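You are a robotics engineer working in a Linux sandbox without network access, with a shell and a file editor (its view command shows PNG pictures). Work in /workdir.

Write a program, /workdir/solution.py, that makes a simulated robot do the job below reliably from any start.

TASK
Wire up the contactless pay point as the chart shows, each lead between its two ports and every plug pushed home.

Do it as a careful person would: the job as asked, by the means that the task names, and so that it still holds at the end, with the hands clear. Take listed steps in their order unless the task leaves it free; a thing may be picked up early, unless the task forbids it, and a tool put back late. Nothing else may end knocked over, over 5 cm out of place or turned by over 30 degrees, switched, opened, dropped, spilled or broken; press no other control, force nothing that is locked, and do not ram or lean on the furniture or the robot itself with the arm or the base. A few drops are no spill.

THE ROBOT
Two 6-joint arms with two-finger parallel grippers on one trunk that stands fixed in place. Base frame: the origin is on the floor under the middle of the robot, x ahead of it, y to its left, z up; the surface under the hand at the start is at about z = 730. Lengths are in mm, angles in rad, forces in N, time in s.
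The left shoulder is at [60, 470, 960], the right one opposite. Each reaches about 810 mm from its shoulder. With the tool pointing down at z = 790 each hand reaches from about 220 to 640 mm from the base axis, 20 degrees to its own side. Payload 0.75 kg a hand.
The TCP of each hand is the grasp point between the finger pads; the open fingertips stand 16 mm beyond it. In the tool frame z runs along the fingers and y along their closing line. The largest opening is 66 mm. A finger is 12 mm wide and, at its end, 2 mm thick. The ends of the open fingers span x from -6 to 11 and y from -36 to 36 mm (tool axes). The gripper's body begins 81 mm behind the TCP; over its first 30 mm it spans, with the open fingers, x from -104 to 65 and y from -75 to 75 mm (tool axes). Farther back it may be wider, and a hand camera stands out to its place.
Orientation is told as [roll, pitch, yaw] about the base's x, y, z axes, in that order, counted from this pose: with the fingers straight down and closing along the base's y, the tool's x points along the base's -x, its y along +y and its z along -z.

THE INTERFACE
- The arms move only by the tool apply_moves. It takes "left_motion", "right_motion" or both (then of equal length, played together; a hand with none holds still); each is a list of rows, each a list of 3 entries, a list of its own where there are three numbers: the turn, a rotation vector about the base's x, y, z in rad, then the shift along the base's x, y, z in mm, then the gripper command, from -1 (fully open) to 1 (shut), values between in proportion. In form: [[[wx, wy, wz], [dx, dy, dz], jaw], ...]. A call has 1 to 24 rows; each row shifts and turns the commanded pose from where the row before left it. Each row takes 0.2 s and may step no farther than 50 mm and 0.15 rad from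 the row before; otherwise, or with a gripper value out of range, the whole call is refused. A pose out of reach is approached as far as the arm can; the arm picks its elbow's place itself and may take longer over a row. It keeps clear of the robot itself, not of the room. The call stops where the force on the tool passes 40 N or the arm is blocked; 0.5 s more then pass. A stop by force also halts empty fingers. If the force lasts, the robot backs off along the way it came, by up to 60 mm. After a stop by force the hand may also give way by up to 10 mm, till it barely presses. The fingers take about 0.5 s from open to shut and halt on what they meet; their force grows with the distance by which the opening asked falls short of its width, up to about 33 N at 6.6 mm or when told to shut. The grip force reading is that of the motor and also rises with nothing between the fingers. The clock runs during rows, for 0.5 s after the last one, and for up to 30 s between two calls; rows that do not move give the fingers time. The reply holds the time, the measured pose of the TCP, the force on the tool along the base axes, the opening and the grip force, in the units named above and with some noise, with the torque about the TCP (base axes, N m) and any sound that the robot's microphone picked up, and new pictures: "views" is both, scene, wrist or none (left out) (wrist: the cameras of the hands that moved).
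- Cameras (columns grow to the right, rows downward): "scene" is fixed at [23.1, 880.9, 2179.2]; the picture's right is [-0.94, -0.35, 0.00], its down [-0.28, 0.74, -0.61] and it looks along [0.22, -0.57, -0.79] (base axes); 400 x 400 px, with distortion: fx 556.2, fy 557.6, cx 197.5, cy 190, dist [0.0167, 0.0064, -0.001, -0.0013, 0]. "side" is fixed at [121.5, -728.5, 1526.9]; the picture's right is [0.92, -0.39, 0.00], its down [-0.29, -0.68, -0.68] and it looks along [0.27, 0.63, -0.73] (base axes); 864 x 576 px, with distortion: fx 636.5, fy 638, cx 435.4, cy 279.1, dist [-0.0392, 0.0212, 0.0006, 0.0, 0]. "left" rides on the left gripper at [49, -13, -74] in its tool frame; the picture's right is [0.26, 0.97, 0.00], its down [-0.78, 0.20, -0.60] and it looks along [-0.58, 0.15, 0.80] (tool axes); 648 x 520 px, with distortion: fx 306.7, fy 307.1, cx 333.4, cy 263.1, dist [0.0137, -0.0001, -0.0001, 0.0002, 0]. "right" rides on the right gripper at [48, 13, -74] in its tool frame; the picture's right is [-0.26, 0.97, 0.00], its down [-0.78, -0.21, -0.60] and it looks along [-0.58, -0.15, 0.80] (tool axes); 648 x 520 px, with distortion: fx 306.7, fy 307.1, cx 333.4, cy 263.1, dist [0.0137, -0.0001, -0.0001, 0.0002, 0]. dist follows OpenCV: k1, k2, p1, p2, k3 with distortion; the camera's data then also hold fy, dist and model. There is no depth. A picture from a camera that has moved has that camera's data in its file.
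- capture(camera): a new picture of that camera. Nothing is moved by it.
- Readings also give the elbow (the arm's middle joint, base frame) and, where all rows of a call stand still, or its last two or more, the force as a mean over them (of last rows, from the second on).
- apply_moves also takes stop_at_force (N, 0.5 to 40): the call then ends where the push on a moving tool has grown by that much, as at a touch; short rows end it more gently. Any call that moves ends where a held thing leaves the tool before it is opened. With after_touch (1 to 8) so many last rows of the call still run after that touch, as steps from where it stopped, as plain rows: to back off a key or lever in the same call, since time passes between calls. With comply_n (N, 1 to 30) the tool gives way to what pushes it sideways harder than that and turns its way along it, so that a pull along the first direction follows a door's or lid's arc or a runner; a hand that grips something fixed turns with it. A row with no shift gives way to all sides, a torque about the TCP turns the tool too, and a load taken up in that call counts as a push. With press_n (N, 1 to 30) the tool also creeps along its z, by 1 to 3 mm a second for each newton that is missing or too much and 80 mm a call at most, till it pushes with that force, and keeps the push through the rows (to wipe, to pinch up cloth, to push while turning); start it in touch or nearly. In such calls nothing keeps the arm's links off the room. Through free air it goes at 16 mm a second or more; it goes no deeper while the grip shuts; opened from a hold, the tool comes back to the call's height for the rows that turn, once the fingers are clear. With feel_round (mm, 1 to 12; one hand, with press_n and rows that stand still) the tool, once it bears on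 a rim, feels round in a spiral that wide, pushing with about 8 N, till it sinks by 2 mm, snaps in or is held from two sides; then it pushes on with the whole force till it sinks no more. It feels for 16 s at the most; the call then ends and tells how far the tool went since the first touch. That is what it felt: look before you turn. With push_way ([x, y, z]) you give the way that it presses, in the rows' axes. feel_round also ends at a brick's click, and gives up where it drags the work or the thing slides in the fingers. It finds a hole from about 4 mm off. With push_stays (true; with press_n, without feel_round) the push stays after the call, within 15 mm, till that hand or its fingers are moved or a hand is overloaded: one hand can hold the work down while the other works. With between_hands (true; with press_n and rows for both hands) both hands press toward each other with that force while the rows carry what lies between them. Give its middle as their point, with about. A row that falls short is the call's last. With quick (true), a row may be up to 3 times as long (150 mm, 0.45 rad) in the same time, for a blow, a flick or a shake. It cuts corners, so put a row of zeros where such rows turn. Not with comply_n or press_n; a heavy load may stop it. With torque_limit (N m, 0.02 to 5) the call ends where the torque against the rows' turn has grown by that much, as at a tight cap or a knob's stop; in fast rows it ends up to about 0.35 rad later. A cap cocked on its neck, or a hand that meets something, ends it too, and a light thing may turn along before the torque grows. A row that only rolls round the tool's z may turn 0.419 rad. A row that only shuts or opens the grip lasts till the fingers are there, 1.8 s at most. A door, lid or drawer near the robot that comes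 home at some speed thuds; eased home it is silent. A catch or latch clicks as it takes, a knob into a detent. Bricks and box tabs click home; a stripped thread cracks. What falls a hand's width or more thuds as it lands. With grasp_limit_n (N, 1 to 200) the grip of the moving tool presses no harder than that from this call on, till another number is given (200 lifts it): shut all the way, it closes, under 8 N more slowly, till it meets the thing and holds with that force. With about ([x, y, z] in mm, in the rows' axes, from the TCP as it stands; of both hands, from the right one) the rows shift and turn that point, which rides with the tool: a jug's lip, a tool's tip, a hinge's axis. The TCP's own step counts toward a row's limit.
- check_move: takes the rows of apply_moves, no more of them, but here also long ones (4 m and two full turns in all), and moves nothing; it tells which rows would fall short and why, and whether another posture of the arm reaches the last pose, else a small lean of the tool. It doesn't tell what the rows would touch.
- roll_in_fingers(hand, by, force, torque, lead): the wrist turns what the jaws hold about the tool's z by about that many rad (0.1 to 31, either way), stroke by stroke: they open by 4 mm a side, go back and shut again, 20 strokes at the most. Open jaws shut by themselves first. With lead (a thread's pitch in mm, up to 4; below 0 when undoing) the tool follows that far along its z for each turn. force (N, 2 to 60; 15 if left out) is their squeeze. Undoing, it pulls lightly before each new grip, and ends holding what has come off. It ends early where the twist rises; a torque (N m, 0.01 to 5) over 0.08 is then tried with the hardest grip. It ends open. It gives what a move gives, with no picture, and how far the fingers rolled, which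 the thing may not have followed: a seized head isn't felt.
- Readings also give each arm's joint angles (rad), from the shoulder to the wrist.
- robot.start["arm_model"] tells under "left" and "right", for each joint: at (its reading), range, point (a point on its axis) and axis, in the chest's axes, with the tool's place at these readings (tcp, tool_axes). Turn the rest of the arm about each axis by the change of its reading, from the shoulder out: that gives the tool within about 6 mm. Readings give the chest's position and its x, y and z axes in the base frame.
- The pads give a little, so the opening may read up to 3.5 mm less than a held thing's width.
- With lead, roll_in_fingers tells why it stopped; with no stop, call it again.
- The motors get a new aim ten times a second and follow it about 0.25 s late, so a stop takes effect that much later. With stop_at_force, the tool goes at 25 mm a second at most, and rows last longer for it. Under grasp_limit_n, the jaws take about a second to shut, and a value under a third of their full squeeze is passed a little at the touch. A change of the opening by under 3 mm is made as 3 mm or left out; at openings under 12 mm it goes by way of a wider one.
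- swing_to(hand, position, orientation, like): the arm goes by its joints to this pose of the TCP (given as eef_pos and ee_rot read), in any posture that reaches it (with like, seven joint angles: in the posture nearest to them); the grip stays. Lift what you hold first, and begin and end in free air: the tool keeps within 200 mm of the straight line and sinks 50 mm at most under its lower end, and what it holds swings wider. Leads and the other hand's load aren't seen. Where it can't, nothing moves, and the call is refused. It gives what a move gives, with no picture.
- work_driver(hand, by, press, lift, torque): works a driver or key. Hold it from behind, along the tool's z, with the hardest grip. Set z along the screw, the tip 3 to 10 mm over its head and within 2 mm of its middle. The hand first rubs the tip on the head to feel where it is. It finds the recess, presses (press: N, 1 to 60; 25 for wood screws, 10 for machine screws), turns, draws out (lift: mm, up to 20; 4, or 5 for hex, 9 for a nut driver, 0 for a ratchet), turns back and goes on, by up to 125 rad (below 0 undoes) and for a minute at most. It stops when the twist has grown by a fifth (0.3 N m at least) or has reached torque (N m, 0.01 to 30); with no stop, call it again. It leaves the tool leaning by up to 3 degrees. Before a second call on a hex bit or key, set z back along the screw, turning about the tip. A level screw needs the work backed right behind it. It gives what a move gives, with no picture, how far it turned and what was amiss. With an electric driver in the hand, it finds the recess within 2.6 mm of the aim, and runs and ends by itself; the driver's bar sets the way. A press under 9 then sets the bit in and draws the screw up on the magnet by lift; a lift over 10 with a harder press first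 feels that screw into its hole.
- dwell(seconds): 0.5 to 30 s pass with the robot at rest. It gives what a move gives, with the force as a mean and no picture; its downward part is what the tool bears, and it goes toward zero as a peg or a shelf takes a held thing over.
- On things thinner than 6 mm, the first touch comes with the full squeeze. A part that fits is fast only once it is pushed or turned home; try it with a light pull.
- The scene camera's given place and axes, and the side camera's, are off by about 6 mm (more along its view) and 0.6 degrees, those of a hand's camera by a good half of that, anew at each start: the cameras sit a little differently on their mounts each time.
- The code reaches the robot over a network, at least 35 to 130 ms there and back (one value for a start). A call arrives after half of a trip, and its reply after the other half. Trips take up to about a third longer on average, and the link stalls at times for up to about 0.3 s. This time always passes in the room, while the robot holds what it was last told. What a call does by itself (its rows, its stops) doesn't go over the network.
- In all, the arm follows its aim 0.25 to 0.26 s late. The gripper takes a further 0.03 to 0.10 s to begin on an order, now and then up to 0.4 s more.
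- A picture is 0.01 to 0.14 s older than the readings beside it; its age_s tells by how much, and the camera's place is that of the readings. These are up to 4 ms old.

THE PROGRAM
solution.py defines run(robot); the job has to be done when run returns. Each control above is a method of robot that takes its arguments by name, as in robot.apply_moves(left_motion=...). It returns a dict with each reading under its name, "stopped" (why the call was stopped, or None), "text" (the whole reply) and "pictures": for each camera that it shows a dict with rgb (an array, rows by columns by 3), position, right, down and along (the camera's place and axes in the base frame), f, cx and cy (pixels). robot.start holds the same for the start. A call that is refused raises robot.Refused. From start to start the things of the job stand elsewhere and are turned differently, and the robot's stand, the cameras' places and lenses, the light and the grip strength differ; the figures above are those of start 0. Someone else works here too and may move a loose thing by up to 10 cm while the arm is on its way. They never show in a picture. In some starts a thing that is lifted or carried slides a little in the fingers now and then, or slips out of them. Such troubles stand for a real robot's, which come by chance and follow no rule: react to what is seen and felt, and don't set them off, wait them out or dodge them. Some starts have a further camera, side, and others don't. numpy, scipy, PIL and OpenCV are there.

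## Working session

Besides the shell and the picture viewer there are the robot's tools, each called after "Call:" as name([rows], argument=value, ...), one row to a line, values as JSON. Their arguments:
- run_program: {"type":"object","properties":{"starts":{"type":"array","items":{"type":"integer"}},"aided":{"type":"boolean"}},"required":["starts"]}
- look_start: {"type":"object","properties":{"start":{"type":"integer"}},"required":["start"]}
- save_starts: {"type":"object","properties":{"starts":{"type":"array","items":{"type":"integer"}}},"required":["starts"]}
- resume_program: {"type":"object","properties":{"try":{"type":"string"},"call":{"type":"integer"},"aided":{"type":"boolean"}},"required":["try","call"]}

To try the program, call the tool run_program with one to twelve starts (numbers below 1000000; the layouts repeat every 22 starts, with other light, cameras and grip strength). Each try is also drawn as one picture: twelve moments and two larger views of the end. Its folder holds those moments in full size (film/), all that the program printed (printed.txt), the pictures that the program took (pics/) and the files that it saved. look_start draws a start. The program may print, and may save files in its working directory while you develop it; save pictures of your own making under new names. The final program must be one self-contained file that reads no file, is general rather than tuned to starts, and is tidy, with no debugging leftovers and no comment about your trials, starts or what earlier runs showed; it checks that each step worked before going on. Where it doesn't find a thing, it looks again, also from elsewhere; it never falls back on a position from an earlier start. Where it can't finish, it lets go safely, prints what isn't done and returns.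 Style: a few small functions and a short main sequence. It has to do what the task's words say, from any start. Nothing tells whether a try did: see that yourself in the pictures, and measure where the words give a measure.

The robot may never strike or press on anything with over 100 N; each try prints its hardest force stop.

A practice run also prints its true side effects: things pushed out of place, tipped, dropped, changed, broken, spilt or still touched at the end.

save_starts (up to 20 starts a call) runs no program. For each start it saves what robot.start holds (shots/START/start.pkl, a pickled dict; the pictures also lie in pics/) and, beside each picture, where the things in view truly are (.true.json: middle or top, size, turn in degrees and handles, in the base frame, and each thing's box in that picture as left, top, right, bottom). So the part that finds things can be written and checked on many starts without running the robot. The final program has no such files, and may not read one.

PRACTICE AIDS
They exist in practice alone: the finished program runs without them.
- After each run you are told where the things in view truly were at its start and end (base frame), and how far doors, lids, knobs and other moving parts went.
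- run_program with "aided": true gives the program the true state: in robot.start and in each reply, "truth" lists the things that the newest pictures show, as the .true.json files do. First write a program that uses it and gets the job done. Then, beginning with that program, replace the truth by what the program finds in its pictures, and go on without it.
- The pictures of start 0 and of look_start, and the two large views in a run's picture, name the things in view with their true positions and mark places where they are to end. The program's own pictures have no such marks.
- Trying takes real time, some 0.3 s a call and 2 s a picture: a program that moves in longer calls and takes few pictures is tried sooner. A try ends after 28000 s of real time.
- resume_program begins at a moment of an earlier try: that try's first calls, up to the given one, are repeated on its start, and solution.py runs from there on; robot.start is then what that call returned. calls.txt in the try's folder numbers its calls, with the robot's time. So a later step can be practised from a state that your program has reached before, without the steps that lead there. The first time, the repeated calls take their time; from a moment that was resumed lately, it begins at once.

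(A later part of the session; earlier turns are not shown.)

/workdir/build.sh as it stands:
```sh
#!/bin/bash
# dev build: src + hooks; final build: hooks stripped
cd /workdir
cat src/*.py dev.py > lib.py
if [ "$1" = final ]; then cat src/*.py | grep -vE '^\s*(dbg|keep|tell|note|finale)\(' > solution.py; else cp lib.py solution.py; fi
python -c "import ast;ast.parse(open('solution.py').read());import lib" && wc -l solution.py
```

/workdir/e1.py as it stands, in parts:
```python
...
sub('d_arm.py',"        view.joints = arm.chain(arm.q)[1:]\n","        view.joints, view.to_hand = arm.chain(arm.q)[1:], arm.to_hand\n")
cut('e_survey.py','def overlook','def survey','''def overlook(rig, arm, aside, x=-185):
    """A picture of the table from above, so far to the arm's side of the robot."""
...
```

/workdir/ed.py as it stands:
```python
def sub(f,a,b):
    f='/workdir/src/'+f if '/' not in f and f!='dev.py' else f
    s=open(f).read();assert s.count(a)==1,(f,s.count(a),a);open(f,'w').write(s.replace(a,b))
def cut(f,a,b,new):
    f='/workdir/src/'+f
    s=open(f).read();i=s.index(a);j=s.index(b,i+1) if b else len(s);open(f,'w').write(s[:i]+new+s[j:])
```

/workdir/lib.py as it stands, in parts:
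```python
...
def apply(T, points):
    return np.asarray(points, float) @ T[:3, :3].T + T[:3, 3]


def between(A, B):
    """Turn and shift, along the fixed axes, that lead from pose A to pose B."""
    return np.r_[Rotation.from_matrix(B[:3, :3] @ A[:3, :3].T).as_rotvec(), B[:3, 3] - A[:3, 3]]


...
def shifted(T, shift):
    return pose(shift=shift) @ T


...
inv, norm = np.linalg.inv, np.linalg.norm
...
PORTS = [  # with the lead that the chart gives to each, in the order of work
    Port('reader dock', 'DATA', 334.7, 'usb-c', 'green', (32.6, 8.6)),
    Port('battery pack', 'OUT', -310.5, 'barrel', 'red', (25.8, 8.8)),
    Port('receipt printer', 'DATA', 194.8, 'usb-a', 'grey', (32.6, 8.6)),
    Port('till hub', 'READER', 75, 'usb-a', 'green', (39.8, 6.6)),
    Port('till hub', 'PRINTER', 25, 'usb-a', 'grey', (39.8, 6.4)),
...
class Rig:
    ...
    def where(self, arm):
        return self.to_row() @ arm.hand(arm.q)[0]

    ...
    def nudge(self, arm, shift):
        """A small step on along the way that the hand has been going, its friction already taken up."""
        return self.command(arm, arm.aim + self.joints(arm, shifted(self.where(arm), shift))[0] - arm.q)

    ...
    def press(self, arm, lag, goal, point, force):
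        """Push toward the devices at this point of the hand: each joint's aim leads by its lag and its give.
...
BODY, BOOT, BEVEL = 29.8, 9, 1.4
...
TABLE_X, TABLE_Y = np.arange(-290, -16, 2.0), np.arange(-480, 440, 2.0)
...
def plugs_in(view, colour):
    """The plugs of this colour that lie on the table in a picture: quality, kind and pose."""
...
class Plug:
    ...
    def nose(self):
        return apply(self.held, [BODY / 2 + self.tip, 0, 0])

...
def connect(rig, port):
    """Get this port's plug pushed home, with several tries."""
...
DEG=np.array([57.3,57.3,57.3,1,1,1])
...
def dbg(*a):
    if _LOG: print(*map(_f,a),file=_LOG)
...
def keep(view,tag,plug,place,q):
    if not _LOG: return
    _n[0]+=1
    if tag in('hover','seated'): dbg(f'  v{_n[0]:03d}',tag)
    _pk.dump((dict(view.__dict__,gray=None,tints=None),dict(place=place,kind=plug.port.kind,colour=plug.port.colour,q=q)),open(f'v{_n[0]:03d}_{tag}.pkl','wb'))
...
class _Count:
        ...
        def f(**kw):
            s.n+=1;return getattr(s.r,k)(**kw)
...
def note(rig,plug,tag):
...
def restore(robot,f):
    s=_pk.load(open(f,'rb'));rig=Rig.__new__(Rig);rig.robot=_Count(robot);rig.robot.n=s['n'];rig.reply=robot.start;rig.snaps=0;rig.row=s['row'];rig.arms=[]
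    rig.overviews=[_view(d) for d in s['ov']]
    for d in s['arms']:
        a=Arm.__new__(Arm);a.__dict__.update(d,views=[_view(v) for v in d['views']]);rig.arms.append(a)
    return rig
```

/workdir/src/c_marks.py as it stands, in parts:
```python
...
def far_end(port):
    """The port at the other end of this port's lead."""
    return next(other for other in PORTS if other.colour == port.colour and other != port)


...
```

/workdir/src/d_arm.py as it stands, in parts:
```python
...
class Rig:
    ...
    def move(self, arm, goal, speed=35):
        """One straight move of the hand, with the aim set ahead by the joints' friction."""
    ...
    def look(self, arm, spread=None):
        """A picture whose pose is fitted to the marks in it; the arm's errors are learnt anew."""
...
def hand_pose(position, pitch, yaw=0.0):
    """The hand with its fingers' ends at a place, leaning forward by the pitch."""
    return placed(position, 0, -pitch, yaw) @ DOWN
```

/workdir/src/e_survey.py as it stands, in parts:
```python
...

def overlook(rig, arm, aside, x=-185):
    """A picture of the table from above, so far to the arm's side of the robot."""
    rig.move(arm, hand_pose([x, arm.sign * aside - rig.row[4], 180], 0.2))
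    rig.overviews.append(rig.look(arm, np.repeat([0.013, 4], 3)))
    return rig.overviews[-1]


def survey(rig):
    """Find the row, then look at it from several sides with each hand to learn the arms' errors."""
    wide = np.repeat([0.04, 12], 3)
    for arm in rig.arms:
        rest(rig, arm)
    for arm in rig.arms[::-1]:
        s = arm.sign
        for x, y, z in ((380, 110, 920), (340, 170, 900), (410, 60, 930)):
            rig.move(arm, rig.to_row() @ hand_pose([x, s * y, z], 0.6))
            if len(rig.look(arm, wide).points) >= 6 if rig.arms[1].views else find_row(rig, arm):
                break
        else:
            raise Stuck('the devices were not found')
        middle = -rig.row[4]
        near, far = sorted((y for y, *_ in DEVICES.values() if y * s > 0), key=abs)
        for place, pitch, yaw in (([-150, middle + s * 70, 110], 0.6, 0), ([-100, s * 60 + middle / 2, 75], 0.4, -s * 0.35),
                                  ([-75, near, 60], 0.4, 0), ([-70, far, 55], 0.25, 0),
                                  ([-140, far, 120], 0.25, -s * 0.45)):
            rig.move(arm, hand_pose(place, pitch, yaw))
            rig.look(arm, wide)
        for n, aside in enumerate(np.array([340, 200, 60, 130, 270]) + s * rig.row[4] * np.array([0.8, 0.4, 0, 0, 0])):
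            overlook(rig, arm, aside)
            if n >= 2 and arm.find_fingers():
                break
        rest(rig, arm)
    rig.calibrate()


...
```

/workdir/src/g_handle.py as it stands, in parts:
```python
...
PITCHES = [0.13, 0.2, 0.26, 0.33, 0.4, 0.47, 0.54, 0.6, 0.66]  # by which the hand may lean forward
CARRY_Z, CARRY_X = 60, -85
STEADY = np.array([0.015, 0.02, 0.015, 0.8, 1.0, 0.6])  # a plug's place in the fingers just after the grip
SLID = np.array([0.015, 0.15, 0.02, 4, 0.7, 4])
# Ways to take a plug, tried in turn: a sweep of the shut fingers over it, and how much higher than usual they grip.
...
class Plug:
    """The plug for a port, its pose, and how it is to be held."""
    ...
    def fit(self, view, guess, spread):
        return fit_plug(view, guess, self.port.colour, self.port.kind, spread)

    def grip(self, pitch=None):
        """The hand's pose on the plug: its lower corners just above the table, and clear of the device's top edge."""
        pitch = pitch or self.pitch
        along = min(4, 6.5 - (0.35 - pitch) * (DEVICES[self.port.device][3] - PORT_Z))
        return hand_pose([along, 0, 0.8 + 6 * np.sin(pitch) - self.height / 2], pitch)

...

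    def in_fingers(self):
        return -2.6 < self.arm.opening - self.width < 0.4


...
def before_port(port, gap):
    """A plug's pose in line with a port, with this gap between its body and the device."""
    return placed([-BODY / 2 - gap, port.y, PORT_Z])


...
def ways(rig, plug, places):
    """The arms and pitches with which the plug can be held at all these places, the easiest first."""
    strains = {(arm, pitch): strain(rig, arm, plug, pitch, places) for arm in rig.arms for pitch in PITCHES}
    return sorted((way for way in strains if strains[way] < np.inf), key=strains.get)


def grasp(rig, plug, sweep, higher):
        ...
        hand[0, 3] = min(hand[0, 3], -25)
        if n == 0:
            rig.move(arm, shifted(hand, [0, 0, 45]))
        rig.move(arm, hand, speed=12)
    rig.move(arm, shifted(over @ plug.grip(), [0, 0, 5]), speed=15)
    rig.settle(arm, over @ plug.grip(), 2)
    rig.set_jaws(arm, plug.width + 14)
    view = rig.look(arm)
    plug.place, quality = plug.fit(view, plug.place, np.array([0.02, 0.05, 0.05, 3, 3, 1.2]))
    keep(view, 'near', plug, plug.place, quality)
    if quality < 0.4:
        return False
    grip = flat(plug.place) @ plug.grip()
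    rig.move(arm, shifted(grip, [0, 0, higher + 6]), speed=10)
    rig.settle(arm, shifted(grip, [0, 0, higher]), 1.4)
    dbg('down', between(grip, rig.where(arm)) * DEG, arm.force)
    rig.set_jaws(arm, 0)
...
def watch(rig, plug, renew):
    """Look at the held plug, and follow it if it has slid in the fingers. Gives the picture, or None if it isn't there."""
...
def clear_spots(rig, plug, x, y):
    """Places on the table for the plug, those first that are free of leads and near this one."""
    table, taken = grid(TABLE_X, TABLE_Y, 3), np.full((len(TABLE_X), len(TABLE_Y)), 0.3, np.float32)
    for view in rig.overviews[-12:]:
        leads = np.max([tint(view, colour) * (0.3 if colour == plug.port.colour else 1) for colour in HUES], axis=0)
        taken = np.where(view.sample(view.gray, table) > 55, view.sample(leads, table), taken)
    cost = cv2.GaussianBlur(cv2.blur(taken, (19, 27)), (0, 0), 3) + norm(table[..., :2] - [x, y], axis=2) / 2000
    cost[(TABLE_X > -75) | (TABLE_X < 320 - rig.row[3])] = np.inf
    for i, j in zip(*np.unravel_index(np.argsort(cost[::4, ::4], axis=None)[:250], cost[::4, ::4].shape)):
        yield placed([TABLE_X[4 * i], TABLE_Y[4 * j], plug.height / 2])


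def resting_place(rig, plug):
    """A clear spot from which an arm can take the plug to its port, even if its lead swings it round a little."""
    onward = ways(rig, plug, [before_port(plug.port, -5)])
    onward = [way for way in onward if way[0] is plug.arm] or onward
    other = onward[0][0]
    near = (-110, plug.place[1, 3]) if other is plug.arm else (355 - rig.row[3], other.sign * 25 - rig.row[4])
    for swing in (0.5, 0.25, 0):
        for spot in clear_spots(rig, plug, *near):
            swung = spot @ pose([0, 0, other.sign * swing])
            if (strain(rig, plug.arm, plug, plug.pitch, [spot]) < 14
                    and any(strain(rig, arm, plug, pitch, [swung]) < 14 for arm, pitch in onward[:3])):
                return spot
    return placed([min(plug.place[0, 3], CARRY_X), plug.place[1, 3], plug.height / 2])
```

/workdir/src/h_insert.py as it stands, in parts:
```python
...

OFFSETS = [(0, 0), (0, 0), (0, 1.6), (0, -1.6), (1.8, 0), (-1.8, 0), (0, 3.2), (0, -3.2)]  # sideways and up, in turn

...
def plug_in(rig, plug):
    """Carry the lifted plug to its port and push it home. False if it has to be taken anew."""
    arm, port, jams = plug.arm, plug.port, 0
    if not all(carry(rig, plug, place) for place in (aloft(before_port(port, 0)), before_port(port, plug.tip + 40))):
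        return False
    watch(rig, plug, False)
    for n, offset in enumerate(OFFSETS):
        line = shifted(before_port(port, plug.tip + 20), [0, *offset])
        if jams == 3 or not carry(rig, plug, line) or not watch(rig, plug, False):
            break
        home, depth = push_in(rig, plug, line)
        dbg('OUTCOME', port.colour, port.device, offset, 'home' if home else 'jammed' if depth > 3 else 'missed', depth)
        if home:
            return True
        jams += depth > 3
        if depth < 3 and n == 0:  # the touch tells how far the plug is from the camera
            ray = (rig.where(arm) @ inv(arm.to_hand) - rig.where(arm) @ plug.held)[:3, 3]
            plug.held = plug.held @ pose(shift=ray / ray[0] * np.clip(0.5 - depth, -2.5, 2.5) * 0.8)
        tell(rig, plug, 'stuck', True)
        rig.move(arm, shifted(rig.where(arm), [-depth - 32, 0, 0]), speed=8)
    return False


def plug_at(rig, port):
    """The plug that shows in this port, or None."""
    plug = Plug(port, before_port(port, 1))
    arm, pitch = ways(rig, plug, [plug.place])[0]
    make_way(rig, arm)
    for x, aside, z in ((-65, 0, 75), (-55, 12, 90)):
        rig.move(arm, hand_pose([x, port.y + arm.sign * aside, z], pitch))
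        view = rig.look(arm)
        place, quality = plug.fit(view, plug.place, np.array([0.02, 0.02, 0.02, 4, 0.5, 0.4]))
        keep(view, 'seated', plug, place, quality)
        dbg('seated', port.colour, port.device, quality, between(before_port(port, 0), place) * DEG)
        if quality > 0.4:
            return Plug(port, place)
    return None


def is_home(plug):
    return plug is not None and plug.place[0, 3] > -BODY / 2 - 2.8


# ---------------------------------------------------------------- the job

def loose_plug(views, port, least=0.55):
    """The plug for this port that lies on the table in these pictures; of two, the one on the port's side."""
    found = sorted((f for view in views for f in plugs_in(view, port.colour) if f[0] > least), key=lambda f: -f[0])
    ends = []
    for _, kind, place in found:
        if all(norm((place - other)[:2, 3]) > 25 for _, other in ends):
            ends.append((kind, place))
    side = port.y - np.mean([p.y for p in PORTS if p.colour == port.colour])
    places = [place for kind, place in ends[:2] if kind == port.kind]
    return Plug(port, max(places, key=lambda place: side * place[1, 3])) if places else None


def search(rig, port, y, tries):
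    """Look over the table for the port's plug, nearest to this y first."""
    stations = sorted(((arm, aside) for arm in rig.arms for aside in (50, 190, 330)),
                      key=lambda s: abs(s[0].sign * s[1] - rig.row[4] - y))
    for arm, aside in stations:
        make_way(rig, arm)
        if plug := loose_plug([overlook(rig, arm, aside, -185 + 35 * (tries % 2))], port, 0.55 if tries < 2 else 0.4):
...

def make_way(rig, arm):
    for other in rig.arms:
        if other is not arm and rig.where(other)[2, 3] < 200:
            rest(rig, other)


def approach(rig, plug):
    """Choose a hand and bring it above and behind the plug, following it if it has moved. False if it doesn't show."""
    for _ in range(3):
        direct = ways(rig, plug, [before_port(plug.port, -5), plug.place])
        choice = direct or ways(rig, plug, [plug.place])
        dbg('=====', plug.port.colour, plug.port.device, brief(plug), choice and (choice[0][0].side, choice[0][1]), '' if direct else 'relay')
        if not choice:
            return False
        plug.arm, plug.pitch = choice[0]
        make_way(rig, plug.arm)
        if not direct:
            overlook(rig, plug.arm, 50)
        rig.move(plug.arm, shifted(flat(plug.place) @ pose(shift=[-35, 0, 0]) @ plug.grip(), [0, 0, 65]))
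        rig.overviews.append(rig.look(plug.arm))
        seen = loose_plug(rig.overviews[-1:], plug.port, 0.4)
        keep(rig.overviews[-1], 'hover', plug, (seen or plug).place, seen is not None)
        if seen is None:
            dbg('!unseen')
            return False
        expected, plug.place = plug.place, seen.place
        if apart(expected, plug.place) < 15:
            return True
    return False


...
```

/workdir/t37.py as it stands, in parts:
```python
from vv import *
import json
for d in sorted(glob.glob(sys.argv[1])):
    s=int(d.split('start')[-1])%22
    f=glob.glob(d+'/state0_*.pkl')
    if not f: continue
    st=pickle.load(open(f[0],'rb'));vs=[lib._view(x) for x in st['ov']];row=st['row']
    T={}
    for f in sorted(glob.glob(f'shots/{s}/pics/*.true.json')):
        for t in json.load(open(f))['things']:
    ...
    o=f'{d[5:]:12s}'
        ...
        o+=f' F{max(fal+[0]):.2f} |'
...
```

View /workdir/tmp/m1.png

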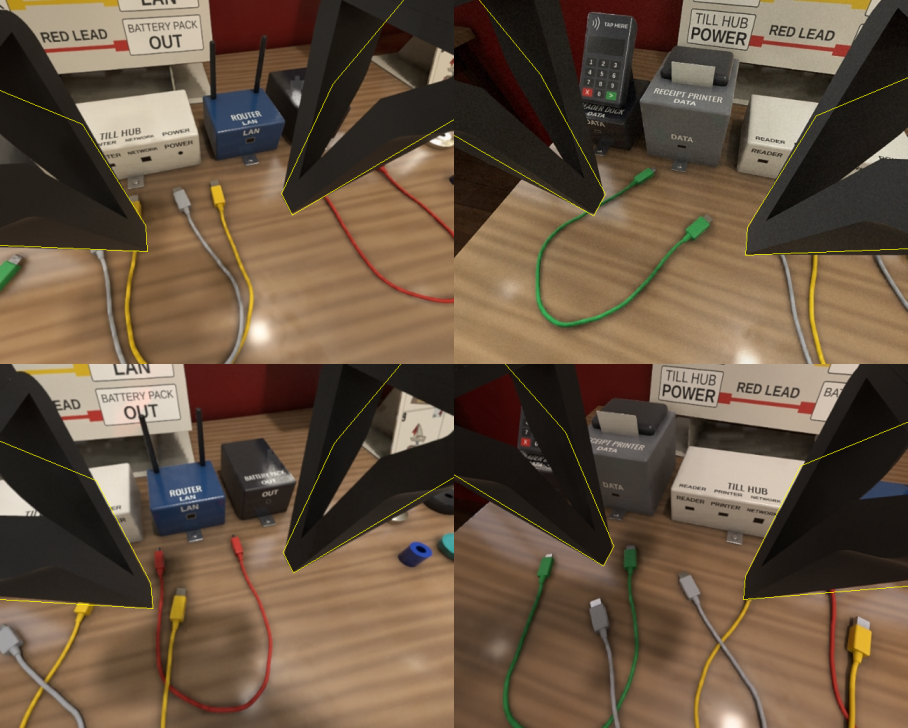

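```bash
cd /workdir; cat > e2.py <<'E'
from ed import *
cut('e_survey.py','def overlook','def survey','''def stations(rig, arm):
    """Places along the row from which this hand looks over the table; the first three cover its side."""
    return np.linspace(arm.sign * 340, arm.sign * 60 - rig.row[4], 5)[[0, 2, 4, 3, 1]]


def overlook(rig, arm, y, x=-185):
    rig.move(arm, hand_pose([x, y, 180], 0.2))
    rig.overviews.append(rig.look(arm, np.repeat([0.013, 4], 3)))
    return rig.overviews[-1]


''')
cut('e_survey.py',"        for n, aside in","            if n >= 2","        for n, y in enumerate(stations(rig, arm)):\n            overlook(rig, arm, y)\n")
sub('g_handle.py','''    def in_fingers(self):''','''    def askew(self):
        """Whether it has turned in the fingers by more than the hand can make up for."""
        return norm(between(inv(self.grip()), self.held)[:3]) > 0.14

    def in_fingers(self):''')
sub('g_handle.py','np.array([0.02, 0.05, 0.05, 3, 3, 1.2])','np.array([0.1, 0.05, 0.05, 3, 3, 1.2])')
sub('g_handle.py',"""    cost[(TABLE_X > -75) | (TABLE_X < 320 - rig.row[3])] = np.inf
""","""    cost[(TABLE_X > -75) | (TABLE_X < 320 - rig.row[3])] = np.inf
    cost[norm(table[..., :2] - [0, far_end(plug.port).y], axis=2) > LEAD_REACH] = np.inf
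""")
sub('g_handle.py',"CARRY_Z, CARRY_X = 60, -85\n","CARRY_Z, CARRY_X = 60, -85\nLEAD_REACH = 315  # from a port to the lead's other plug, with some slack left\n")
sub('g_handle.py',"(355 - rig.row[3], other.sign * 25 - rig.row[4])","(370 - rig.row[3], other.sign * 35 - rig.row[4])")
sub('g_handle.py',"for swing in (0.5, 0.25, 0):","for swing in (0.8, 0.5, 0):")
sub('g_handle.py',"even if its lead swings it round a little","even if its lead swings it round")
sub('h_insert.py',"or not watch(rig, plug, False):\n            break","or not watch(rig, plug, False) or plug.askew():\n            break")
sub('h_insert.py',"    watch(rig, plug, False)\n    for n","    watch(rig, plug, False)\n    for n")
sub('h_insert.py',"if jams == 3 or not carry","if jams == 3 or plug.askew() or not carry")
cut('h_insert.py','def plug_at','def make_way','''def plug_at(rig, port):
    """The plug that shows in this port, straight or askew, or None."""
    plug = Plug(port, before_port(port, 1))
    arm, pitch = ways(rig, plug, [plug.place])[0]
    make_way(rig, arm)
    for x, aside, z in ((-65, 0, 75), (-55, 12, 90)):
        rig.move(arm, hand_pose([x, port.y + arm.sign * aside, z], pitch))
        view = rig.look(arm)
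        straight, askew = (plug.fit(view, plug.place, spread) for spread in (IN_PORT, HALF_OUT))
        place, quality = askew if askew[1] > straight[1] + 0.2 else straight
        keep(view, 'seated', plug, place, quality)
        dbg('seated', port.colour, port.device, straight[1], askew[1], quality, between(before_port(port, 0), place) * DEG)
        if quality > 0.45:
            return Plug(port, place)
    return None


def is_home(plug):
    return plug is not None and plug.place[0, 3] > -BODY / 2 - 2.8 and abs(plug.place[1, 0]) < 0.1


# ---------------------------------------------------------------- the job

def loose_plug(views, port, least=0.55):
    """The plug for this port that lies on the table in these pictures; of two, the one on the port's side."""
    found = sorted((f for view in views for f in plugs_in(view, port.colour) if f[0] > least), key=lambda f: -f[0])
    ends = []
    for quality, kind, place in found:
        if quality > found[0][0] - 0.35 and all(norm((place - other)[:2, 3]) > 25 for _, other in ends):
            ends.append((kind, place))
    side = port.y - far_end(port).y
    places = [place for kind, place in ends[:2] if kind == port.kind]
    return Plug(port, max(places, key=lambda place: side * place[1, 3])) if places else None


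def search(rig, port, y, tries):
    """Look over the table for the port's plug, nearest to this y first; later tries look from elsewhere."""
    for arm, at in sorted(((arm, at) for arm in rig.arms for at in stations(rig, arm)[:3]), key=lambda s: abs(s[1] - y)):
        make_way(rig, arm)
        view = overlook(rig, arm, at, (-185, -230, -150)[tries % 3])
        if plug := loose_plug([view], port, 0.55 if tries < 2 else 0.4):
            return plug
    return None


def seen_again(view, plug):
    """The plug where it was expected, even if it shows poorly, or else one that shows well."""
    for quality, kind, place in plugs_in(view, plug.port.colour):
        if quality > 0.35 and kind == plug.port.kind and norm((place - plug.place)[:2, 3]) < 25:
            return Plug(plug.port, place)
    return loose_plug([view], plug.port)


''')
sub('h_insert.py',"OFFSETS = ","IN_PORT = np.array([0.02, 0.02, 0.02, 4, 0.5, 0.4])\nHALF_OUT = np.array([0.03, 0.08, 0.15, 5, 3, 1.5])\nOFFSETS = ")
sub('h_insert.py',"overlook(rig, plug.arm, 50)","overlook(rig, plug.arm, stations(rig, plug.arm)[2])")
sub('h_insert.py',"loose_plug(rig.overviews[-1:], plug.port, 0.4)","seen_again(rig.overviews[-1], plug)")
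E
python e2.py; ./build.sh; sed -i 's/re.search(r.(\\d\\.\\d\\d) \\\[.,l)\[1\]/re.search(r"(\\d\\.\\d\\d) \\[",l)[1]/' summ.py; grep -n seated summ.py; sed -n '/^def connect/,$p' src/h_insert.py | head -20
```

```text
1185 solution.py
20:        elif l.startswith('seated'): o+=' S'+re.search(r"(\d\.\d\d) \[",l)[1]+'/'+l.split()[-3]
def connect(rig, port):
    """Get this port's plug pushed home, with several tries."""
    note(rig, None, port)
    plug, y, troubles = loose_plug(rig.overviews[:10], port), port.y, 0
    for tries in range(10):
        plug = plug or search(rig, port, y, tries)
        if plug is None or not approach(rig, plug):
            y, plug = plug.place[1, 3] if plug else y, None
            continue
        if grasp(rig, plug, *MANNERS[troubles % len(MANNERS)]):
            outcome = deliver(rig, plug, troubles < 4)
        else:
            outcome = 'missed'
            let_go(rig, plug)
        troubles += outcome in ('missed', 'covered')
        if outcome in ('in', 'lost'):
            y, plug = rig.where(plug.arm)[1, 3], None
            if plug_at(rig, port):
                return
```

```bash
cd /workdir; cp lib.py solution.py; cat >> solution.py <<'E'
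def push_in(rig, plug, line):
    def tip():
        return apply(rig.where(arm), plug.nose())
    arm, snaps, hand = plug.arm, rig.snaps, line @ inv(plug.held)
    for depth in (-16, -12, -9, -6, -3.5, -1.2, 2.2):
        lag = arm.aim - arm.q
        rig.nudge(arm, ([depth, *line[1:3, 3]] - tip()) * [1, 0.5, 0.5])
        note(rig, plug, depth)
    depths = [tip()[0]] * 2
    for force in range(4, 40, 4):
        stalled = force > 12 + 4 * max(depths[-1] - 1, 0) and depths[-1] - depths[-3] < 0.5
        if rig.reply['stopped'] or stalled or depths[-1] > plug.tip + 4:
            break
        rig.press(arm, lag, shifted(hand, tip() - apply(hand, plug.nose())), plug.nose(), force)
        note(rig, plug, f'F{force}')
        depths.append(tip()[0])
    if not rig.reply['stopped']:
        rig.press(arm, lag - arm.slack, rig.where(arm), plug.nose(), 0)
        arm.slack = np.zeros(6)
    note(rig, plug, 'relax')
    return rig.snaps > snaps, depths[-1]
def run(robot):
    rig=restore(robot,'/workdir/runs/015_start12/state3_201.pkl')
    for v in rig.overviews: v.to_hand=rig.arms[1].to_hand
    connect(rig,PORTS[4]);connect(rig,PORTS[3])
E
```

```text
(no output)
```

Call:
resume_program(try="015_start12", call=201, aided=true)

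```text
start 12: the program ran to its end; ended at 412 s after 109 calls; force stops 3, the hardest at 40 N; side effects: none; picture: runs/018_start12/film.png
truly, at the start (base frame, mm): green lead middle [363.0, 155.0, 732.0]; green plug middle [492.0, 139.0, 734.0], turned -124.0 degrees; green plug middle [429.0, 42.0, 735.0], turned -124.0 degrees; grey lead middle [348.0, -144.0, 734.0]; grey plug middle [444.0, -57.0, 735.0], turned -75.0 degrees; grey plug middle [476.0, -169.0, 735.0], turned -79.0 degrees; yellow lead middle [354.0, -158.0, 733.0]; yellow plug middle [474.0, -103.0, 736.0], turned -92.0 degrees; yellow plug middle [471.0, -219.0, 736.0], turned -92.0 degrees; red lead middle [349.0, -435.0, 733.0]; red plug middle [459.0, -366.0, 736.0], turned -84.0 degrees; red plug middle [471.0, -482.0, 736.0], turned -84.0 degrees; column middle [405.0, -585.0, 743.0], turned -90.0 degrees
truly, at the end (base frame, mm): green lead middle [424.0, 102.0, 746.0]; green plug middle [523.0, 230.0, 766.0], turned -90.0 degrees; green plug middle [524.0, -30.0, 766.0], turned -90.0 degrees; grey lead middle [383.0, -52.0, 741.0]; grey plug middle [468.0, 26.0, 735.0], turned -80.0 degrees; grey plug middle [524.0, -81.0, 766.0], turned -88.0 degrees; yellow lead middle [354.0, -158.0, 733.0]; yellow plug middle [474.0, -103.0, 736.0], turned -92.0 degrees; yellow plug middle [471.0, -219.0, 736.0], turned -92.0 degrees; red lead middle [384.0, -443.0, 740.0]; red plug middle [525.0, -415.0, 766.0], turned -90.0 degrees; red plug middle [471.0, -482.0, 736.0], turned -81.0 degrees; wiring chart middle [805.0, -68.0, 903.0], turned -93.0 degrees
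```

```bash
cd /workdir; cut -c1-175 runs/018_start12/dev.txt
```

```text
##### port 4 call 201
===== grey till hub (-63, -64, 11) ('right', 0.47) 
  v001 hover
===== grey till hub (-66, -52, -40) ('right', 0.47) 
  v002 hover
down [-0.6 0.3 0.2 -2.0 -2.0 -0.9] [-7.9 -6.5 9.8]
grip grey usb-a 0.85 0.17 0.94 16.00 17
  v004 gripped truth-est [5.9 4.2 -0.2] tilt 90 est pitch -0.04 op 16.00
!short 13.32
watch 0.89 0.74 [0.5 0.3 -1.0 0.4 -0.3 -0.1] [-2.8 -4.1 -0.3 0.6 -0.4 0.6] 3
  v005 watched truth-est [5.4 5.2 0.4] tilt 90 est pitch 0.85 op 16.00
!short 9.26
watch 0.84 0.85 [0.6 0.7 -0.0 -0.4 0.1 0.3] [0.3 1.4 -0.1 -0.8 0.2 0.6] 3
  v006 watched truth-est [5.1 5.5 -0.7] tilt 91 est pitch -0.73 op 16.00
watch 0.86 0.82 [0.2 0.7 -0.1 -0.3 0.1 0.2] [0.1 1.4 -0.2 -0.6 0.2 0.5] 2
  v007 watched truth-est [5.7 5.2 0.4] tilt 90 est pitch 0.30 op 16.00
    -16 [-16.4 2.1 0.7] [0.4 0.2 0.1] [-7.1 -8.2 1.7] 9  
    -12 [-11.7 -0.3 1.1] [0.4 0.2 -0.0] [-7.2 -8.3 2.1] 8  
    -9 [-9.4 0.6 -0.5] [0.4 0.2 -0.0] [-7.3 -8.5 2.4] 9  
    -6 [-6.2 0.4 -0.5] [0.4 0.4 0.0] [-7.7 -8.2 2.0] 9  
    -3.50 [-3.3 0.6 -0.4] [0.4 0.4 0.0] [-7.8 -8.4 2.2] 9  
    -1.20 [-1.9 1.0 -0.0] [0.4 0.3 0.1] [-7.8 -8.1 1.7] 10  
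    2.20 [-0.3 1.1 0.1] [0.4 0.6 0.2] [-9.8 -9.7 3.7] 11  
    F4 [1.3 -0.2 0.3] [-0.2 -0.1 -0.2] [-7.2 -3.6 1.1] 20  
    F8 [2.0 -0.9 0.0] [-0.7 -0.1 0.6] [-12.5 -5.8 0.7] 35  
    F12 [2.5 -1.3 0.1] [-0.8 -0.1 0.9] [-15.1 -4.7 -0.2] 50  
    F16 [4.4 -1.9 0.1] [-0.6 -0.4 0.9] [-14.7 0.3 -1.2] 63  
    F20 [4.7 -2.3 0.0] [-0.8 -0.4 1.3] [-21.2 -2.4 0.1] 77  
    F24 [7.9 -2.1 0.3] [-0.9 -0.9 2.0] [-23.4 -5.6 -2.5] 77 ['heard: snap'] 
    F28 [8.8 -1.9 0.7] [-0.9 -0.9 2.2] [-34.2 -14.4 -0.7] 82  
    F32 [8.7 0.3 0.8] [-0.9 -0.9 1.8] [3.4 5.8 3.4] 0  stopped in row 2 (right hand): the force on the tool passed its limit 
    relax [8.7 0.3 0.8] [-0.9 -0.9 1.8] [3.4 5.8 3.4] 0  stopped in row 2 (right hand): the force on the tool passed its limit 
OUTCOME grey till hub (0, 0) home 8.68
  v008 seated
seated grey till hub 0.84 0.87 0.84 [-0.2 -0.4 1.5 -0.5 -1.0 0.2]
##### port 3 call 241
===== green till hub (-110, 145, -34) ('left', 0.33) relay
  v009 hover
down [0.1 0.0 -0.3 1.1 -0.3 0.1] [-11.6 14.4 16.3]
grip green usb-a 0.99 -2.81 -0.15 16.00 17
  v011 gripped truth-est [0.3 8.2 0.3] tilt 90 est pitch -0.20 op 16.00
!short 13.32
watch 0.72 0.81 [0.2 -0.3 -2.1 -1.4 2.3 -0.5] [0.7 0.9 -2.1 -2.7 2.7 0.9] 5
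!slid 0.72 0.81
  v012 watched truth-est [3.0 5.3 -0.7] tilt 89 est pitch 2.45 op 16.00
put down [-162.0 80.0 5.0]
!short 17.69
===== green till hub (-162, 80, 0) ('right', 0.66) 
  v013 hover
===== green till hub (-165, 84, -47) ('right', 0.47) 
  v014 hover
down [-0.1 0.2 0.1 -0.7 0.8 -0.4] [2.6 6.3 -1.6]
grip green usb-a 1.00 0.86 0.69 15.90 17
  v016 gripped truth-est [3.9 3.1 -0.9] tilt 89 est pitch 0.09 op 15.90
watch 0.93 0.91 [1.7 1.8 -0.5 0.2 -0.4 -0.2] [2.1 2.4 -0.7 0.0 -0.1 0.1] 5
  v017 watched truth-est [3.2 4.5 -0.1] tilt 89 est pitch 2.51 op 15.90
watch 0.98 0.98 [-0.2 0.0 -0.1 0.3 -0.0 -0.2] [-0.0 0.1 -0.2 0.4 -0.0 -0.2] 2
  v018 watched truth-est [4.4 5.9 -0.2] tilt 91 est pitch 0.00 op 15.90
watch 0.94 0.99 [-0.1 0.1 -0.2 0.3 -0.1 -0.2] [-0.1 -0.1 -0.1 0.4 -0.1 -0.3] 2
  v019 watched truth-est [4.5 6.3 0.7] tilt 91 est pitch 0.08 op 15.90
    -16 [-14.8 -3.4 -0.7] [0.3 0.0 -0.4] [-7.6 -10.8 2.2] 5  
    -12 [-12.8 -0.7 0.1] [0.2 0.1 -0.4] [-7.9 -10.6 2.4] 5  
    -9 [-11.2 2.2 -0.5] [0.2 0.1 -0.2] [-8.6 -10.9 2.3] 2  
    -6 [-5.5 1.4 0.8] [0.3 0.2 -0.1] [-8.8 -10.8 2.2] 3  
    -3.50 [-3.7 0.1 0.1] [0.2 0.2 -0.2] [-8.5 -11.0 2.0] 3  
    -1.20 [-0.4 0.6 -0.1] [0.3 0.2 -0.1] [-8.7 -11.3 2.0] 3  
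    2.20 [0.4 1.1 -0.3] [0.2 0.4 0.0] [-9.3 -11.0 2.2] 3  
    F4 [1.9 0.1 -0.4] [-0.3 0.1 -0.1] [-11.9 -10.7 1.8] 14  
    F8 [3.7 -0.8 -0.4] [-0.5 -0.1 0.3] [-10.7 -4.0 1.0] 31  
    F12 [6.0 -1.1 -0.4] [-0.5 -0.2 0.9] [-12.3 -1.1 0.4] 49  
    F16 [6.9 -2.0 -0.6] [-0.5 -0.3 1.2] [-19.2 -4.7 1.1] 67  
    F20 [9.1 -2.1 -0.5] [-1.0 -0.5 1.8] [-23.9 -9.6 -1.2] 72 ['heard: snap'] 
    F24 [9.7 -1.8 -0.5] [-0.9 -0.3 1.4] [-32.7 -18.1 1.4] 75  
    F28 [9.8 0.3 -0.1] [-0.7 -0.4 1.2] [-34.9 -19.3 2.7] 0  stopped in row 3 (right hand): the force on the tool passed its limit 
    relax [9.8 0.3 -0.1] [-0.7 -0.4 1.2] [-34.9 -19.3 2.7] 0  stopped in row 3 (right hand): the force on the tool passed its limit 
OUTCOME green till hub (0, 0) home 9.79
  v020 seated
seated green till hub 1.00 1.00 1.00 [-0.9 0.4 -0.4 0.5 -0.1 -0.2]
```

```bash
cd /workdir; ./build.sh
```

```text
1185 solution.py
```

Call:
run_program(starts=[50,54])

```text
start 50: the program ran to its end; ended at 554 s after 420 calls; force stops 0; side effects: none; picture: runs/019_start50/film.png
truly, at the start (base frame, mm): green lead middle [317.0, 379.0, 732.0]; green plug middle [446.0, 384.0, 734.0], turned -114.0 degrees; green plug middle [399.0, 278.0, 735.0], turned -114.0 degrees; grey lead middle [323.0, 178.0, 732.0]; grey plug middle [446.0, 220.0, 735.0], turned -98.0 degrees; grey plug middle [431.0, 105.0, 735.0], turned -98.0 degrees; yellow lead middle [282.0, 87.0, 734.0]; yellow plug middle [396.0, 153.0, 736.0], turned -86.0 degrees; yellow plug middle [404.0, 37.0, 736.0], turned -85.0 degrees; red lead middle [350.0, -252.0, 733.0]; red plug middle [465.0, -189.0, 736.0], turned -88.0 degrees; red plug middle [469.0, -305.0, 736.0], turned -88.0 degrees; column middle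 [405.0, -435.0, 743.0], turned -90.0 degrees
truly, at the end (base frame, mm): green lead middle [425.0, 248.0, 753.0]; green plug middle [523.0, 380.0, 766.0], turned -90.0 degrees; green plug middle [523.0, 119.0, 767.0], turned -87.0 degrees; grey lead middle [412.0, 155.0, 746.0]; grey plug middle [524.0, 240.0, 765.0], turned -89.0 degrees; grey plug middle [524.0, 71.0, 766.0], turned -91.0 degrees; yellow lead middle [412.0, -61.0, 746.0]; yellow plug middle [526.0, 20.0, 766.0], turned -90.0 degrees; yellow plug middle [526.0, -140.0, 766.0], turned -90.0 degrees; red lead middle [418.0, -148.0, 746.0]; red plug middle [524.0, -30.0, 765.0], turned -89.0 degrees; red plug middle [524.0, -265.0, 765.0], turned -90.0 degrees; column middle [405.0, -435.0, 743.0], turned -90.0 degrees; sea disc middle [400.0, -515.0, 736.0], turned -90.0 degrees; bell foot middle [490.0, -475.0, 738.0], turned -90.0 degrees; boat hull middle [310.0, -572.0, 743.0], turned -90.0 degrees

start 54: the program ran to its end; ended at 519 s after 402 calls; force stops 0; side effects: none; picture: runs/019_start54/film.png
truly, at the start (base frame, mm): green lead middle [315.0, 104.0, 732.0]; green plug middle [401.0, 200.0, 734.0], turned -69.0 degrees; green plug middle [445.0, 93.0, 735.0], turned -69.0 degrees; grey lead middle [266.0, -71.0, 733.0]; grey plug middle [375.0, 1.0, 735.0], turned -85.0 degrees; grey plug middle [388.0, -116.0, 735.0], turned -82.0 degrees; yellow lead middle [366.0, -135.0, 733.0]; yellow plug middle [475.0, -60.0, 736.0], turned -82.0 degrees; yellow plug middle [492.0, -175.0, 736.0], turned -82.0 degrees; red lead middle [332.0, -328.0, 733.0]; red plug middle [454.0, -283.0, 736.0], turned -96.0 degrees; red plug middle [442.0, -398.0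, 736.0], turned -96.0 degrees
truly, at the end (base frame, mm): green lead middle [424.0, 150.0, 746.0]; green plug middle [523.0, 280.0, 766.0], turned -89.0 degrees; green plug middle [524.0, 20.0, 766.0], turned -90.0 degrees; grey lead middle [412.0, 57.0, 747.0]; grey plug middle [524.0, 140.0, 766.0], turned -90.0 degrees; grey plug middle [524.0, -30.0, 766.0], turned -91.0 degrees; yellow lead middle [412.0, -161.0, 746.0]; yellow plug middle [526.0, -80.0, 766.0], turned -90.0 degrees; yellow plug middle [527.0, -240.0, 766.0], turned -90.0 degrees; red lead middle [419.0, -248.0, 748.0]; red plug middle [525.0, -130.0, 766.0], turned -90.0 degrees; red plug middle [525.0, -365.0, 766.0], turned -90.0 degrees; column middle [405.0, -535.0, 743.0], turned -90.0 degrees; bell foot middle [490.0, -575.0, 738.0], turned -90.0 degrees; sea disc middle [400.0, -615.0, 736.0], turned -90.0 degrees; boat hull middle [310.0, -672.0, 743.0], turned -90.0 degrees
```

```bash
cd /workdir; python summ.py 019; python t37.py 'runs/019*'
```

```text
## 019_start50 539.4 48.8 728.0] END 554.00 53.76 
p0@40 -92,338,-24,l,0.2:001 |q1.00 up-0.5 >home F20[6.8 0.3 -0.8] S0.95/0.1
p1@76 -70,-351,2,r,0.26:008 |q0.53 up-0.7 >home F16[8.4 -0.2 -0.9] S0.67/-2.5
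p2@112 -93,176,-8,l,0.33:015 |q0.63 up0.2 put down [-138.0 152.0 5.0] -138,152,0,l,0.33:021 -134,153,-20,l,0.26:022 |q0.89 up0.5 >home F20[8.8 0.5 -0.1] S0.95/-0.6
p3@177 -140,233,-24,l,0.26:029 |q0.93 up-0.6 >home F16[8.3 0.3 -0.9] S1.00/-0.5
p4@213 -134,153,-20,l,0.6:036 -107,59,-6,l,0.54:037 |q0.68 up0.2 >home F20[8.7 0.5 -0.3] S0.86/-0.7
p5@251 -137,-8,5,r,0.6:044 |q0.62 up-1.7 !short 14.26 !slid 0.49 0.64 !short 9.99 !short 9.78 >home F24[13.2 -0.1 -0.2] S0.71/-0.3
p6@293 -145,107,4,l,0.66:051 -147,100,64,l,0.66:052 |q0.76 up0.4 !slid 0.50 0.62 !short 10.94 put down [-82.0 72.0 6.5] -82,72,0,l,0.66:057 -80,72,34,l,0.66:058 |q0.95 up-1.1 !slid 0.44 0.81 >home F20[13.8 0.3 -0.4] S1.00/0.4
p7@357 -74,-235,2,r,0.66:065 |q0.72 up-0.4 >home F20[8.8 -0.2 -0.7] S0.68/-2.2
check S0.98/-0.0 S0.64/-2.0 S0.97/-0.9 S0.89/-0.1 S0.83/-0.8 S0.82/-0.8 S1.00/0.5 S0.72/-2.3
## 019_start54 541.3 -55.9 727.3] END 518.90 49.57 
p0@40 -137,255,21,l,0.33:001 |q1.00 up-1.1 >home F20[7.1 0.5 -1.0] S0.98/0.3
p1@77 -99,-344,-6,r,0.2:008 |q0.96 up-0.8 >home F24[10.7 -0.2 -0.7] S0.97/-0.4
p2@115 -164,56,5,l,0.4:015 |q0.98 up0.1 !short 11.52 !short 9.95 >home F20[8.8 0.3 -0.1] S1.00/0.0
p3@155 -94,149,22,l,0.66:022 -91,152,-18,l,0.66:023 |q0.88 up-0.4 !short 16.33 put down [-114.0 120.0 5.0] -114,120,0,l,0.66:026 -108,119,-29,l,0.66:027 |q0.82 up-0.9 !short 11.48 >home F20[10.4 0.4 -0.5] S1.00/0.2
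p4@223 -152,-61,7,r,0.66:034 -143,-48,-60,r,0.66:035 |q0.79 up-0.5 >home F20[7.9 0.1 0.8] S0.65/0.2
p5@265 -49,-120,9,r,0.33:042 |q0.97 up-0.2 >home F24[12.7 -0.2 0.7] S0.97/0.0
p6@305 -65,-4,9,r,0.54:049 |q0.96 up-0.2 >home F24[14.1 -0.5 -0.4] S0.80/0.5
p7@343 -86,-229,-6,r,0.33:056 |q0.93 up-0.5 >home F16[11.1 -0.4 -1.5] S0.90/0.2
check S1.00/-0.2 S0.98/-0.6 S1.00/-0.5 S1.00/0.5 S0.75/-0.2 S0.99/0.1 S0.92/0.3 S0.98/-0.0
019_start50  1.00cx3 1.00ax3 F0.00 | 0.95ax3 0.88ax3 F0.10 | 0.955x2 1.005x3 F0.00 | 1.00lx3 0.96lx3 F0.00 |
019_start54  1.00cx3 1.00ax4 F0.00 | 0.98ax2 0.55ax1 F0.40 | 0.965x3 1.005x3 F0.50 | 0.96lx3 1.00lx3 F0.16 |
```

```bash
cd /workdir; mkdir -p bak/019; cp src/* bak/019/; cmp lib.py solution.py && echo same; ls runs | tail -3
```

```text
same
018_start12
019_start50
019_start54
```

View /workdir/runs/019_start50/film.png

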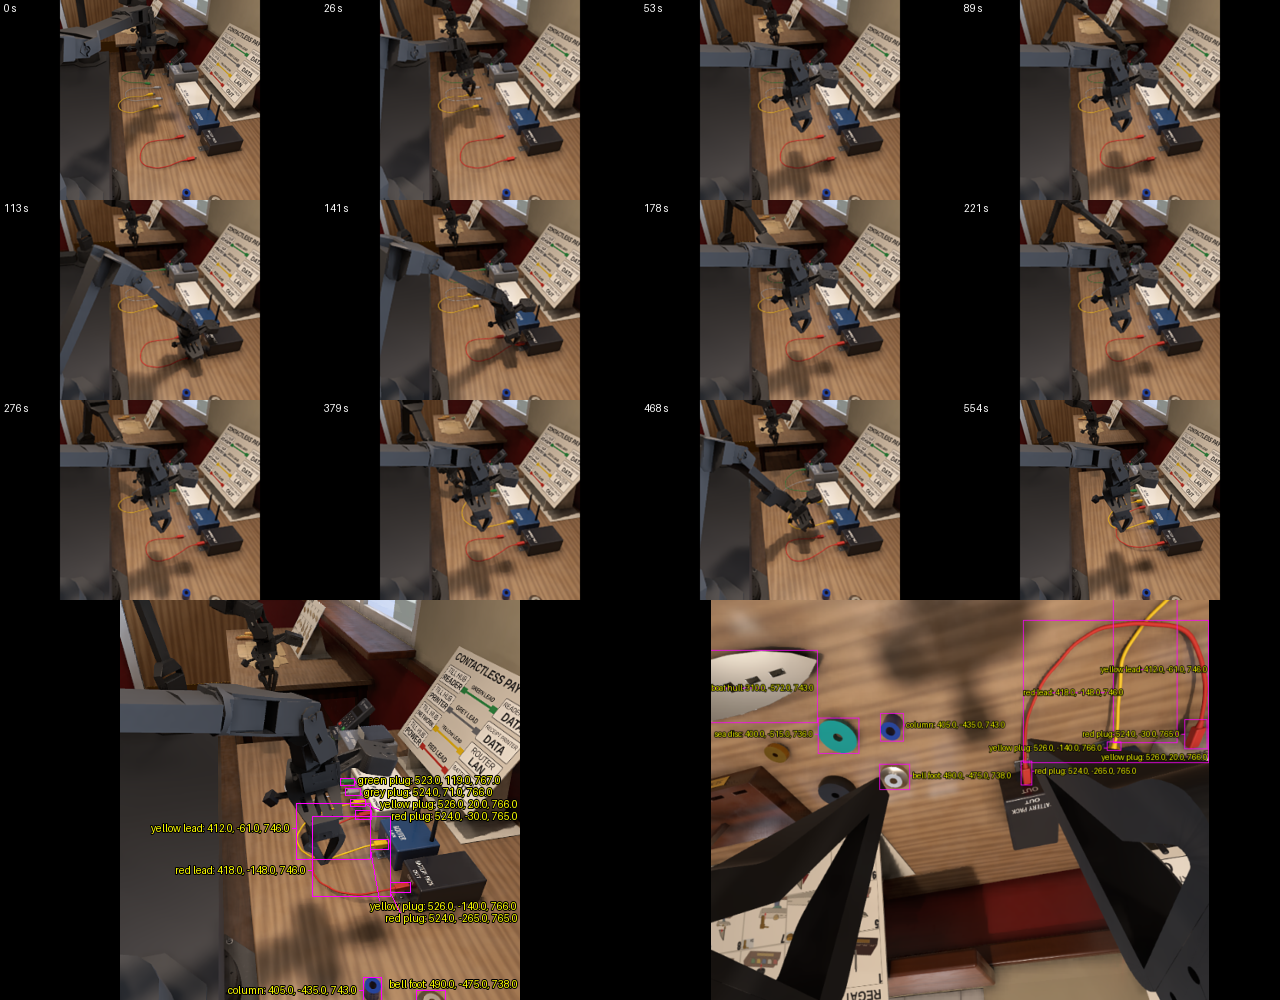

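```bash
cd /workdir; grep "^seated" runs/019_start50/dev.txt; cat t24.py; python t24.py 6 210 '019_start50/v0[01][0-9]_near*' '019_start50/v*seated*'
```

```text
seated green reader dock 0.95 1.00 0.95 [-0.6 0.2 -0.2 0.1 0.0 0.1]
seated red battery pack 0.67 0.70 0.67 [1.5 -0.2 -0.1 -2.5 0.3 0.2]
seated grey receipt printer 0.95 0.96 0.95 [-0.1 0.0 -0.6 -0.6 0.5 0.1]
seated green till hub 1.00 1.00 1.00 [1.0 0.8 -0.9 -0.5 0.7 -0.2]
seated grey till hub 0.86 0.84 0.86 [0.9 0.0 -0.0 -0.7 0.4 -0.2]
seated yellow router 0.71 0.70 0.71 [0.1 -0.1 0.1 -0.3 -0.7 0.1]
seated yellow till hub 1.00 1.00 1.00 [1.2 0.7 -0.3 0.4 0.4 -0.2]
seated red till hub 0.68 0.73 0.68 [-0.4 -0.2 -0.0 -2.2 -0.4 0.0]
seated green reader dock 0.98 0.96 0.98 [-0.8 0.1 0.2 -0.0 0.0 0.2]
seated red battery pack 0.64 0.72 0.64 [1.6 -0.3 0.7 -2.0 0.3 0.2]
seated grey receipt printer 0.97 0.97 0.97 [-0.3 0.2 1.0 -0.9 -0.2 -0.0]
seated green till hub 0.89 1.00 0.89 [-0.5 1.1 1.8 -0.1 -1.0 -0.1]
seated grey till hub 0.83 0.84 0.83 [0.9 -0.3 0.0 -0.8 0.3 -0.1]
seated yellow router 0.82 0.83 0.82 [0.2 -0.4 -0.2 -0.8 -0.0 0.1]
seated yellow till hub 1.00 1.00 1.00 [1.1 0.4 -0.3 0.5 0.1 -0.2]
seated red till hub 0.72 0.73 0.72 [-0.5 -0.5 0.1 -2.3 -0.2 -0.1]
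import sys,glob
from vv import *
fs=[]
for a in sys.argv[3:]: fs+=sorted(glob.glob('runs/'+a))
size=int(sys.argv[2]);ims=[]
for f in fs:
    v,kw=loadv(f)
    ims.append(crop(v,kw['place'],kw['kind'],f"{f.split('/')[1][9:]} {f.split('/')[-1][1:9]} {kw['q']:.2f}",size))
montage(ims,int(sys.argv[1]))
```

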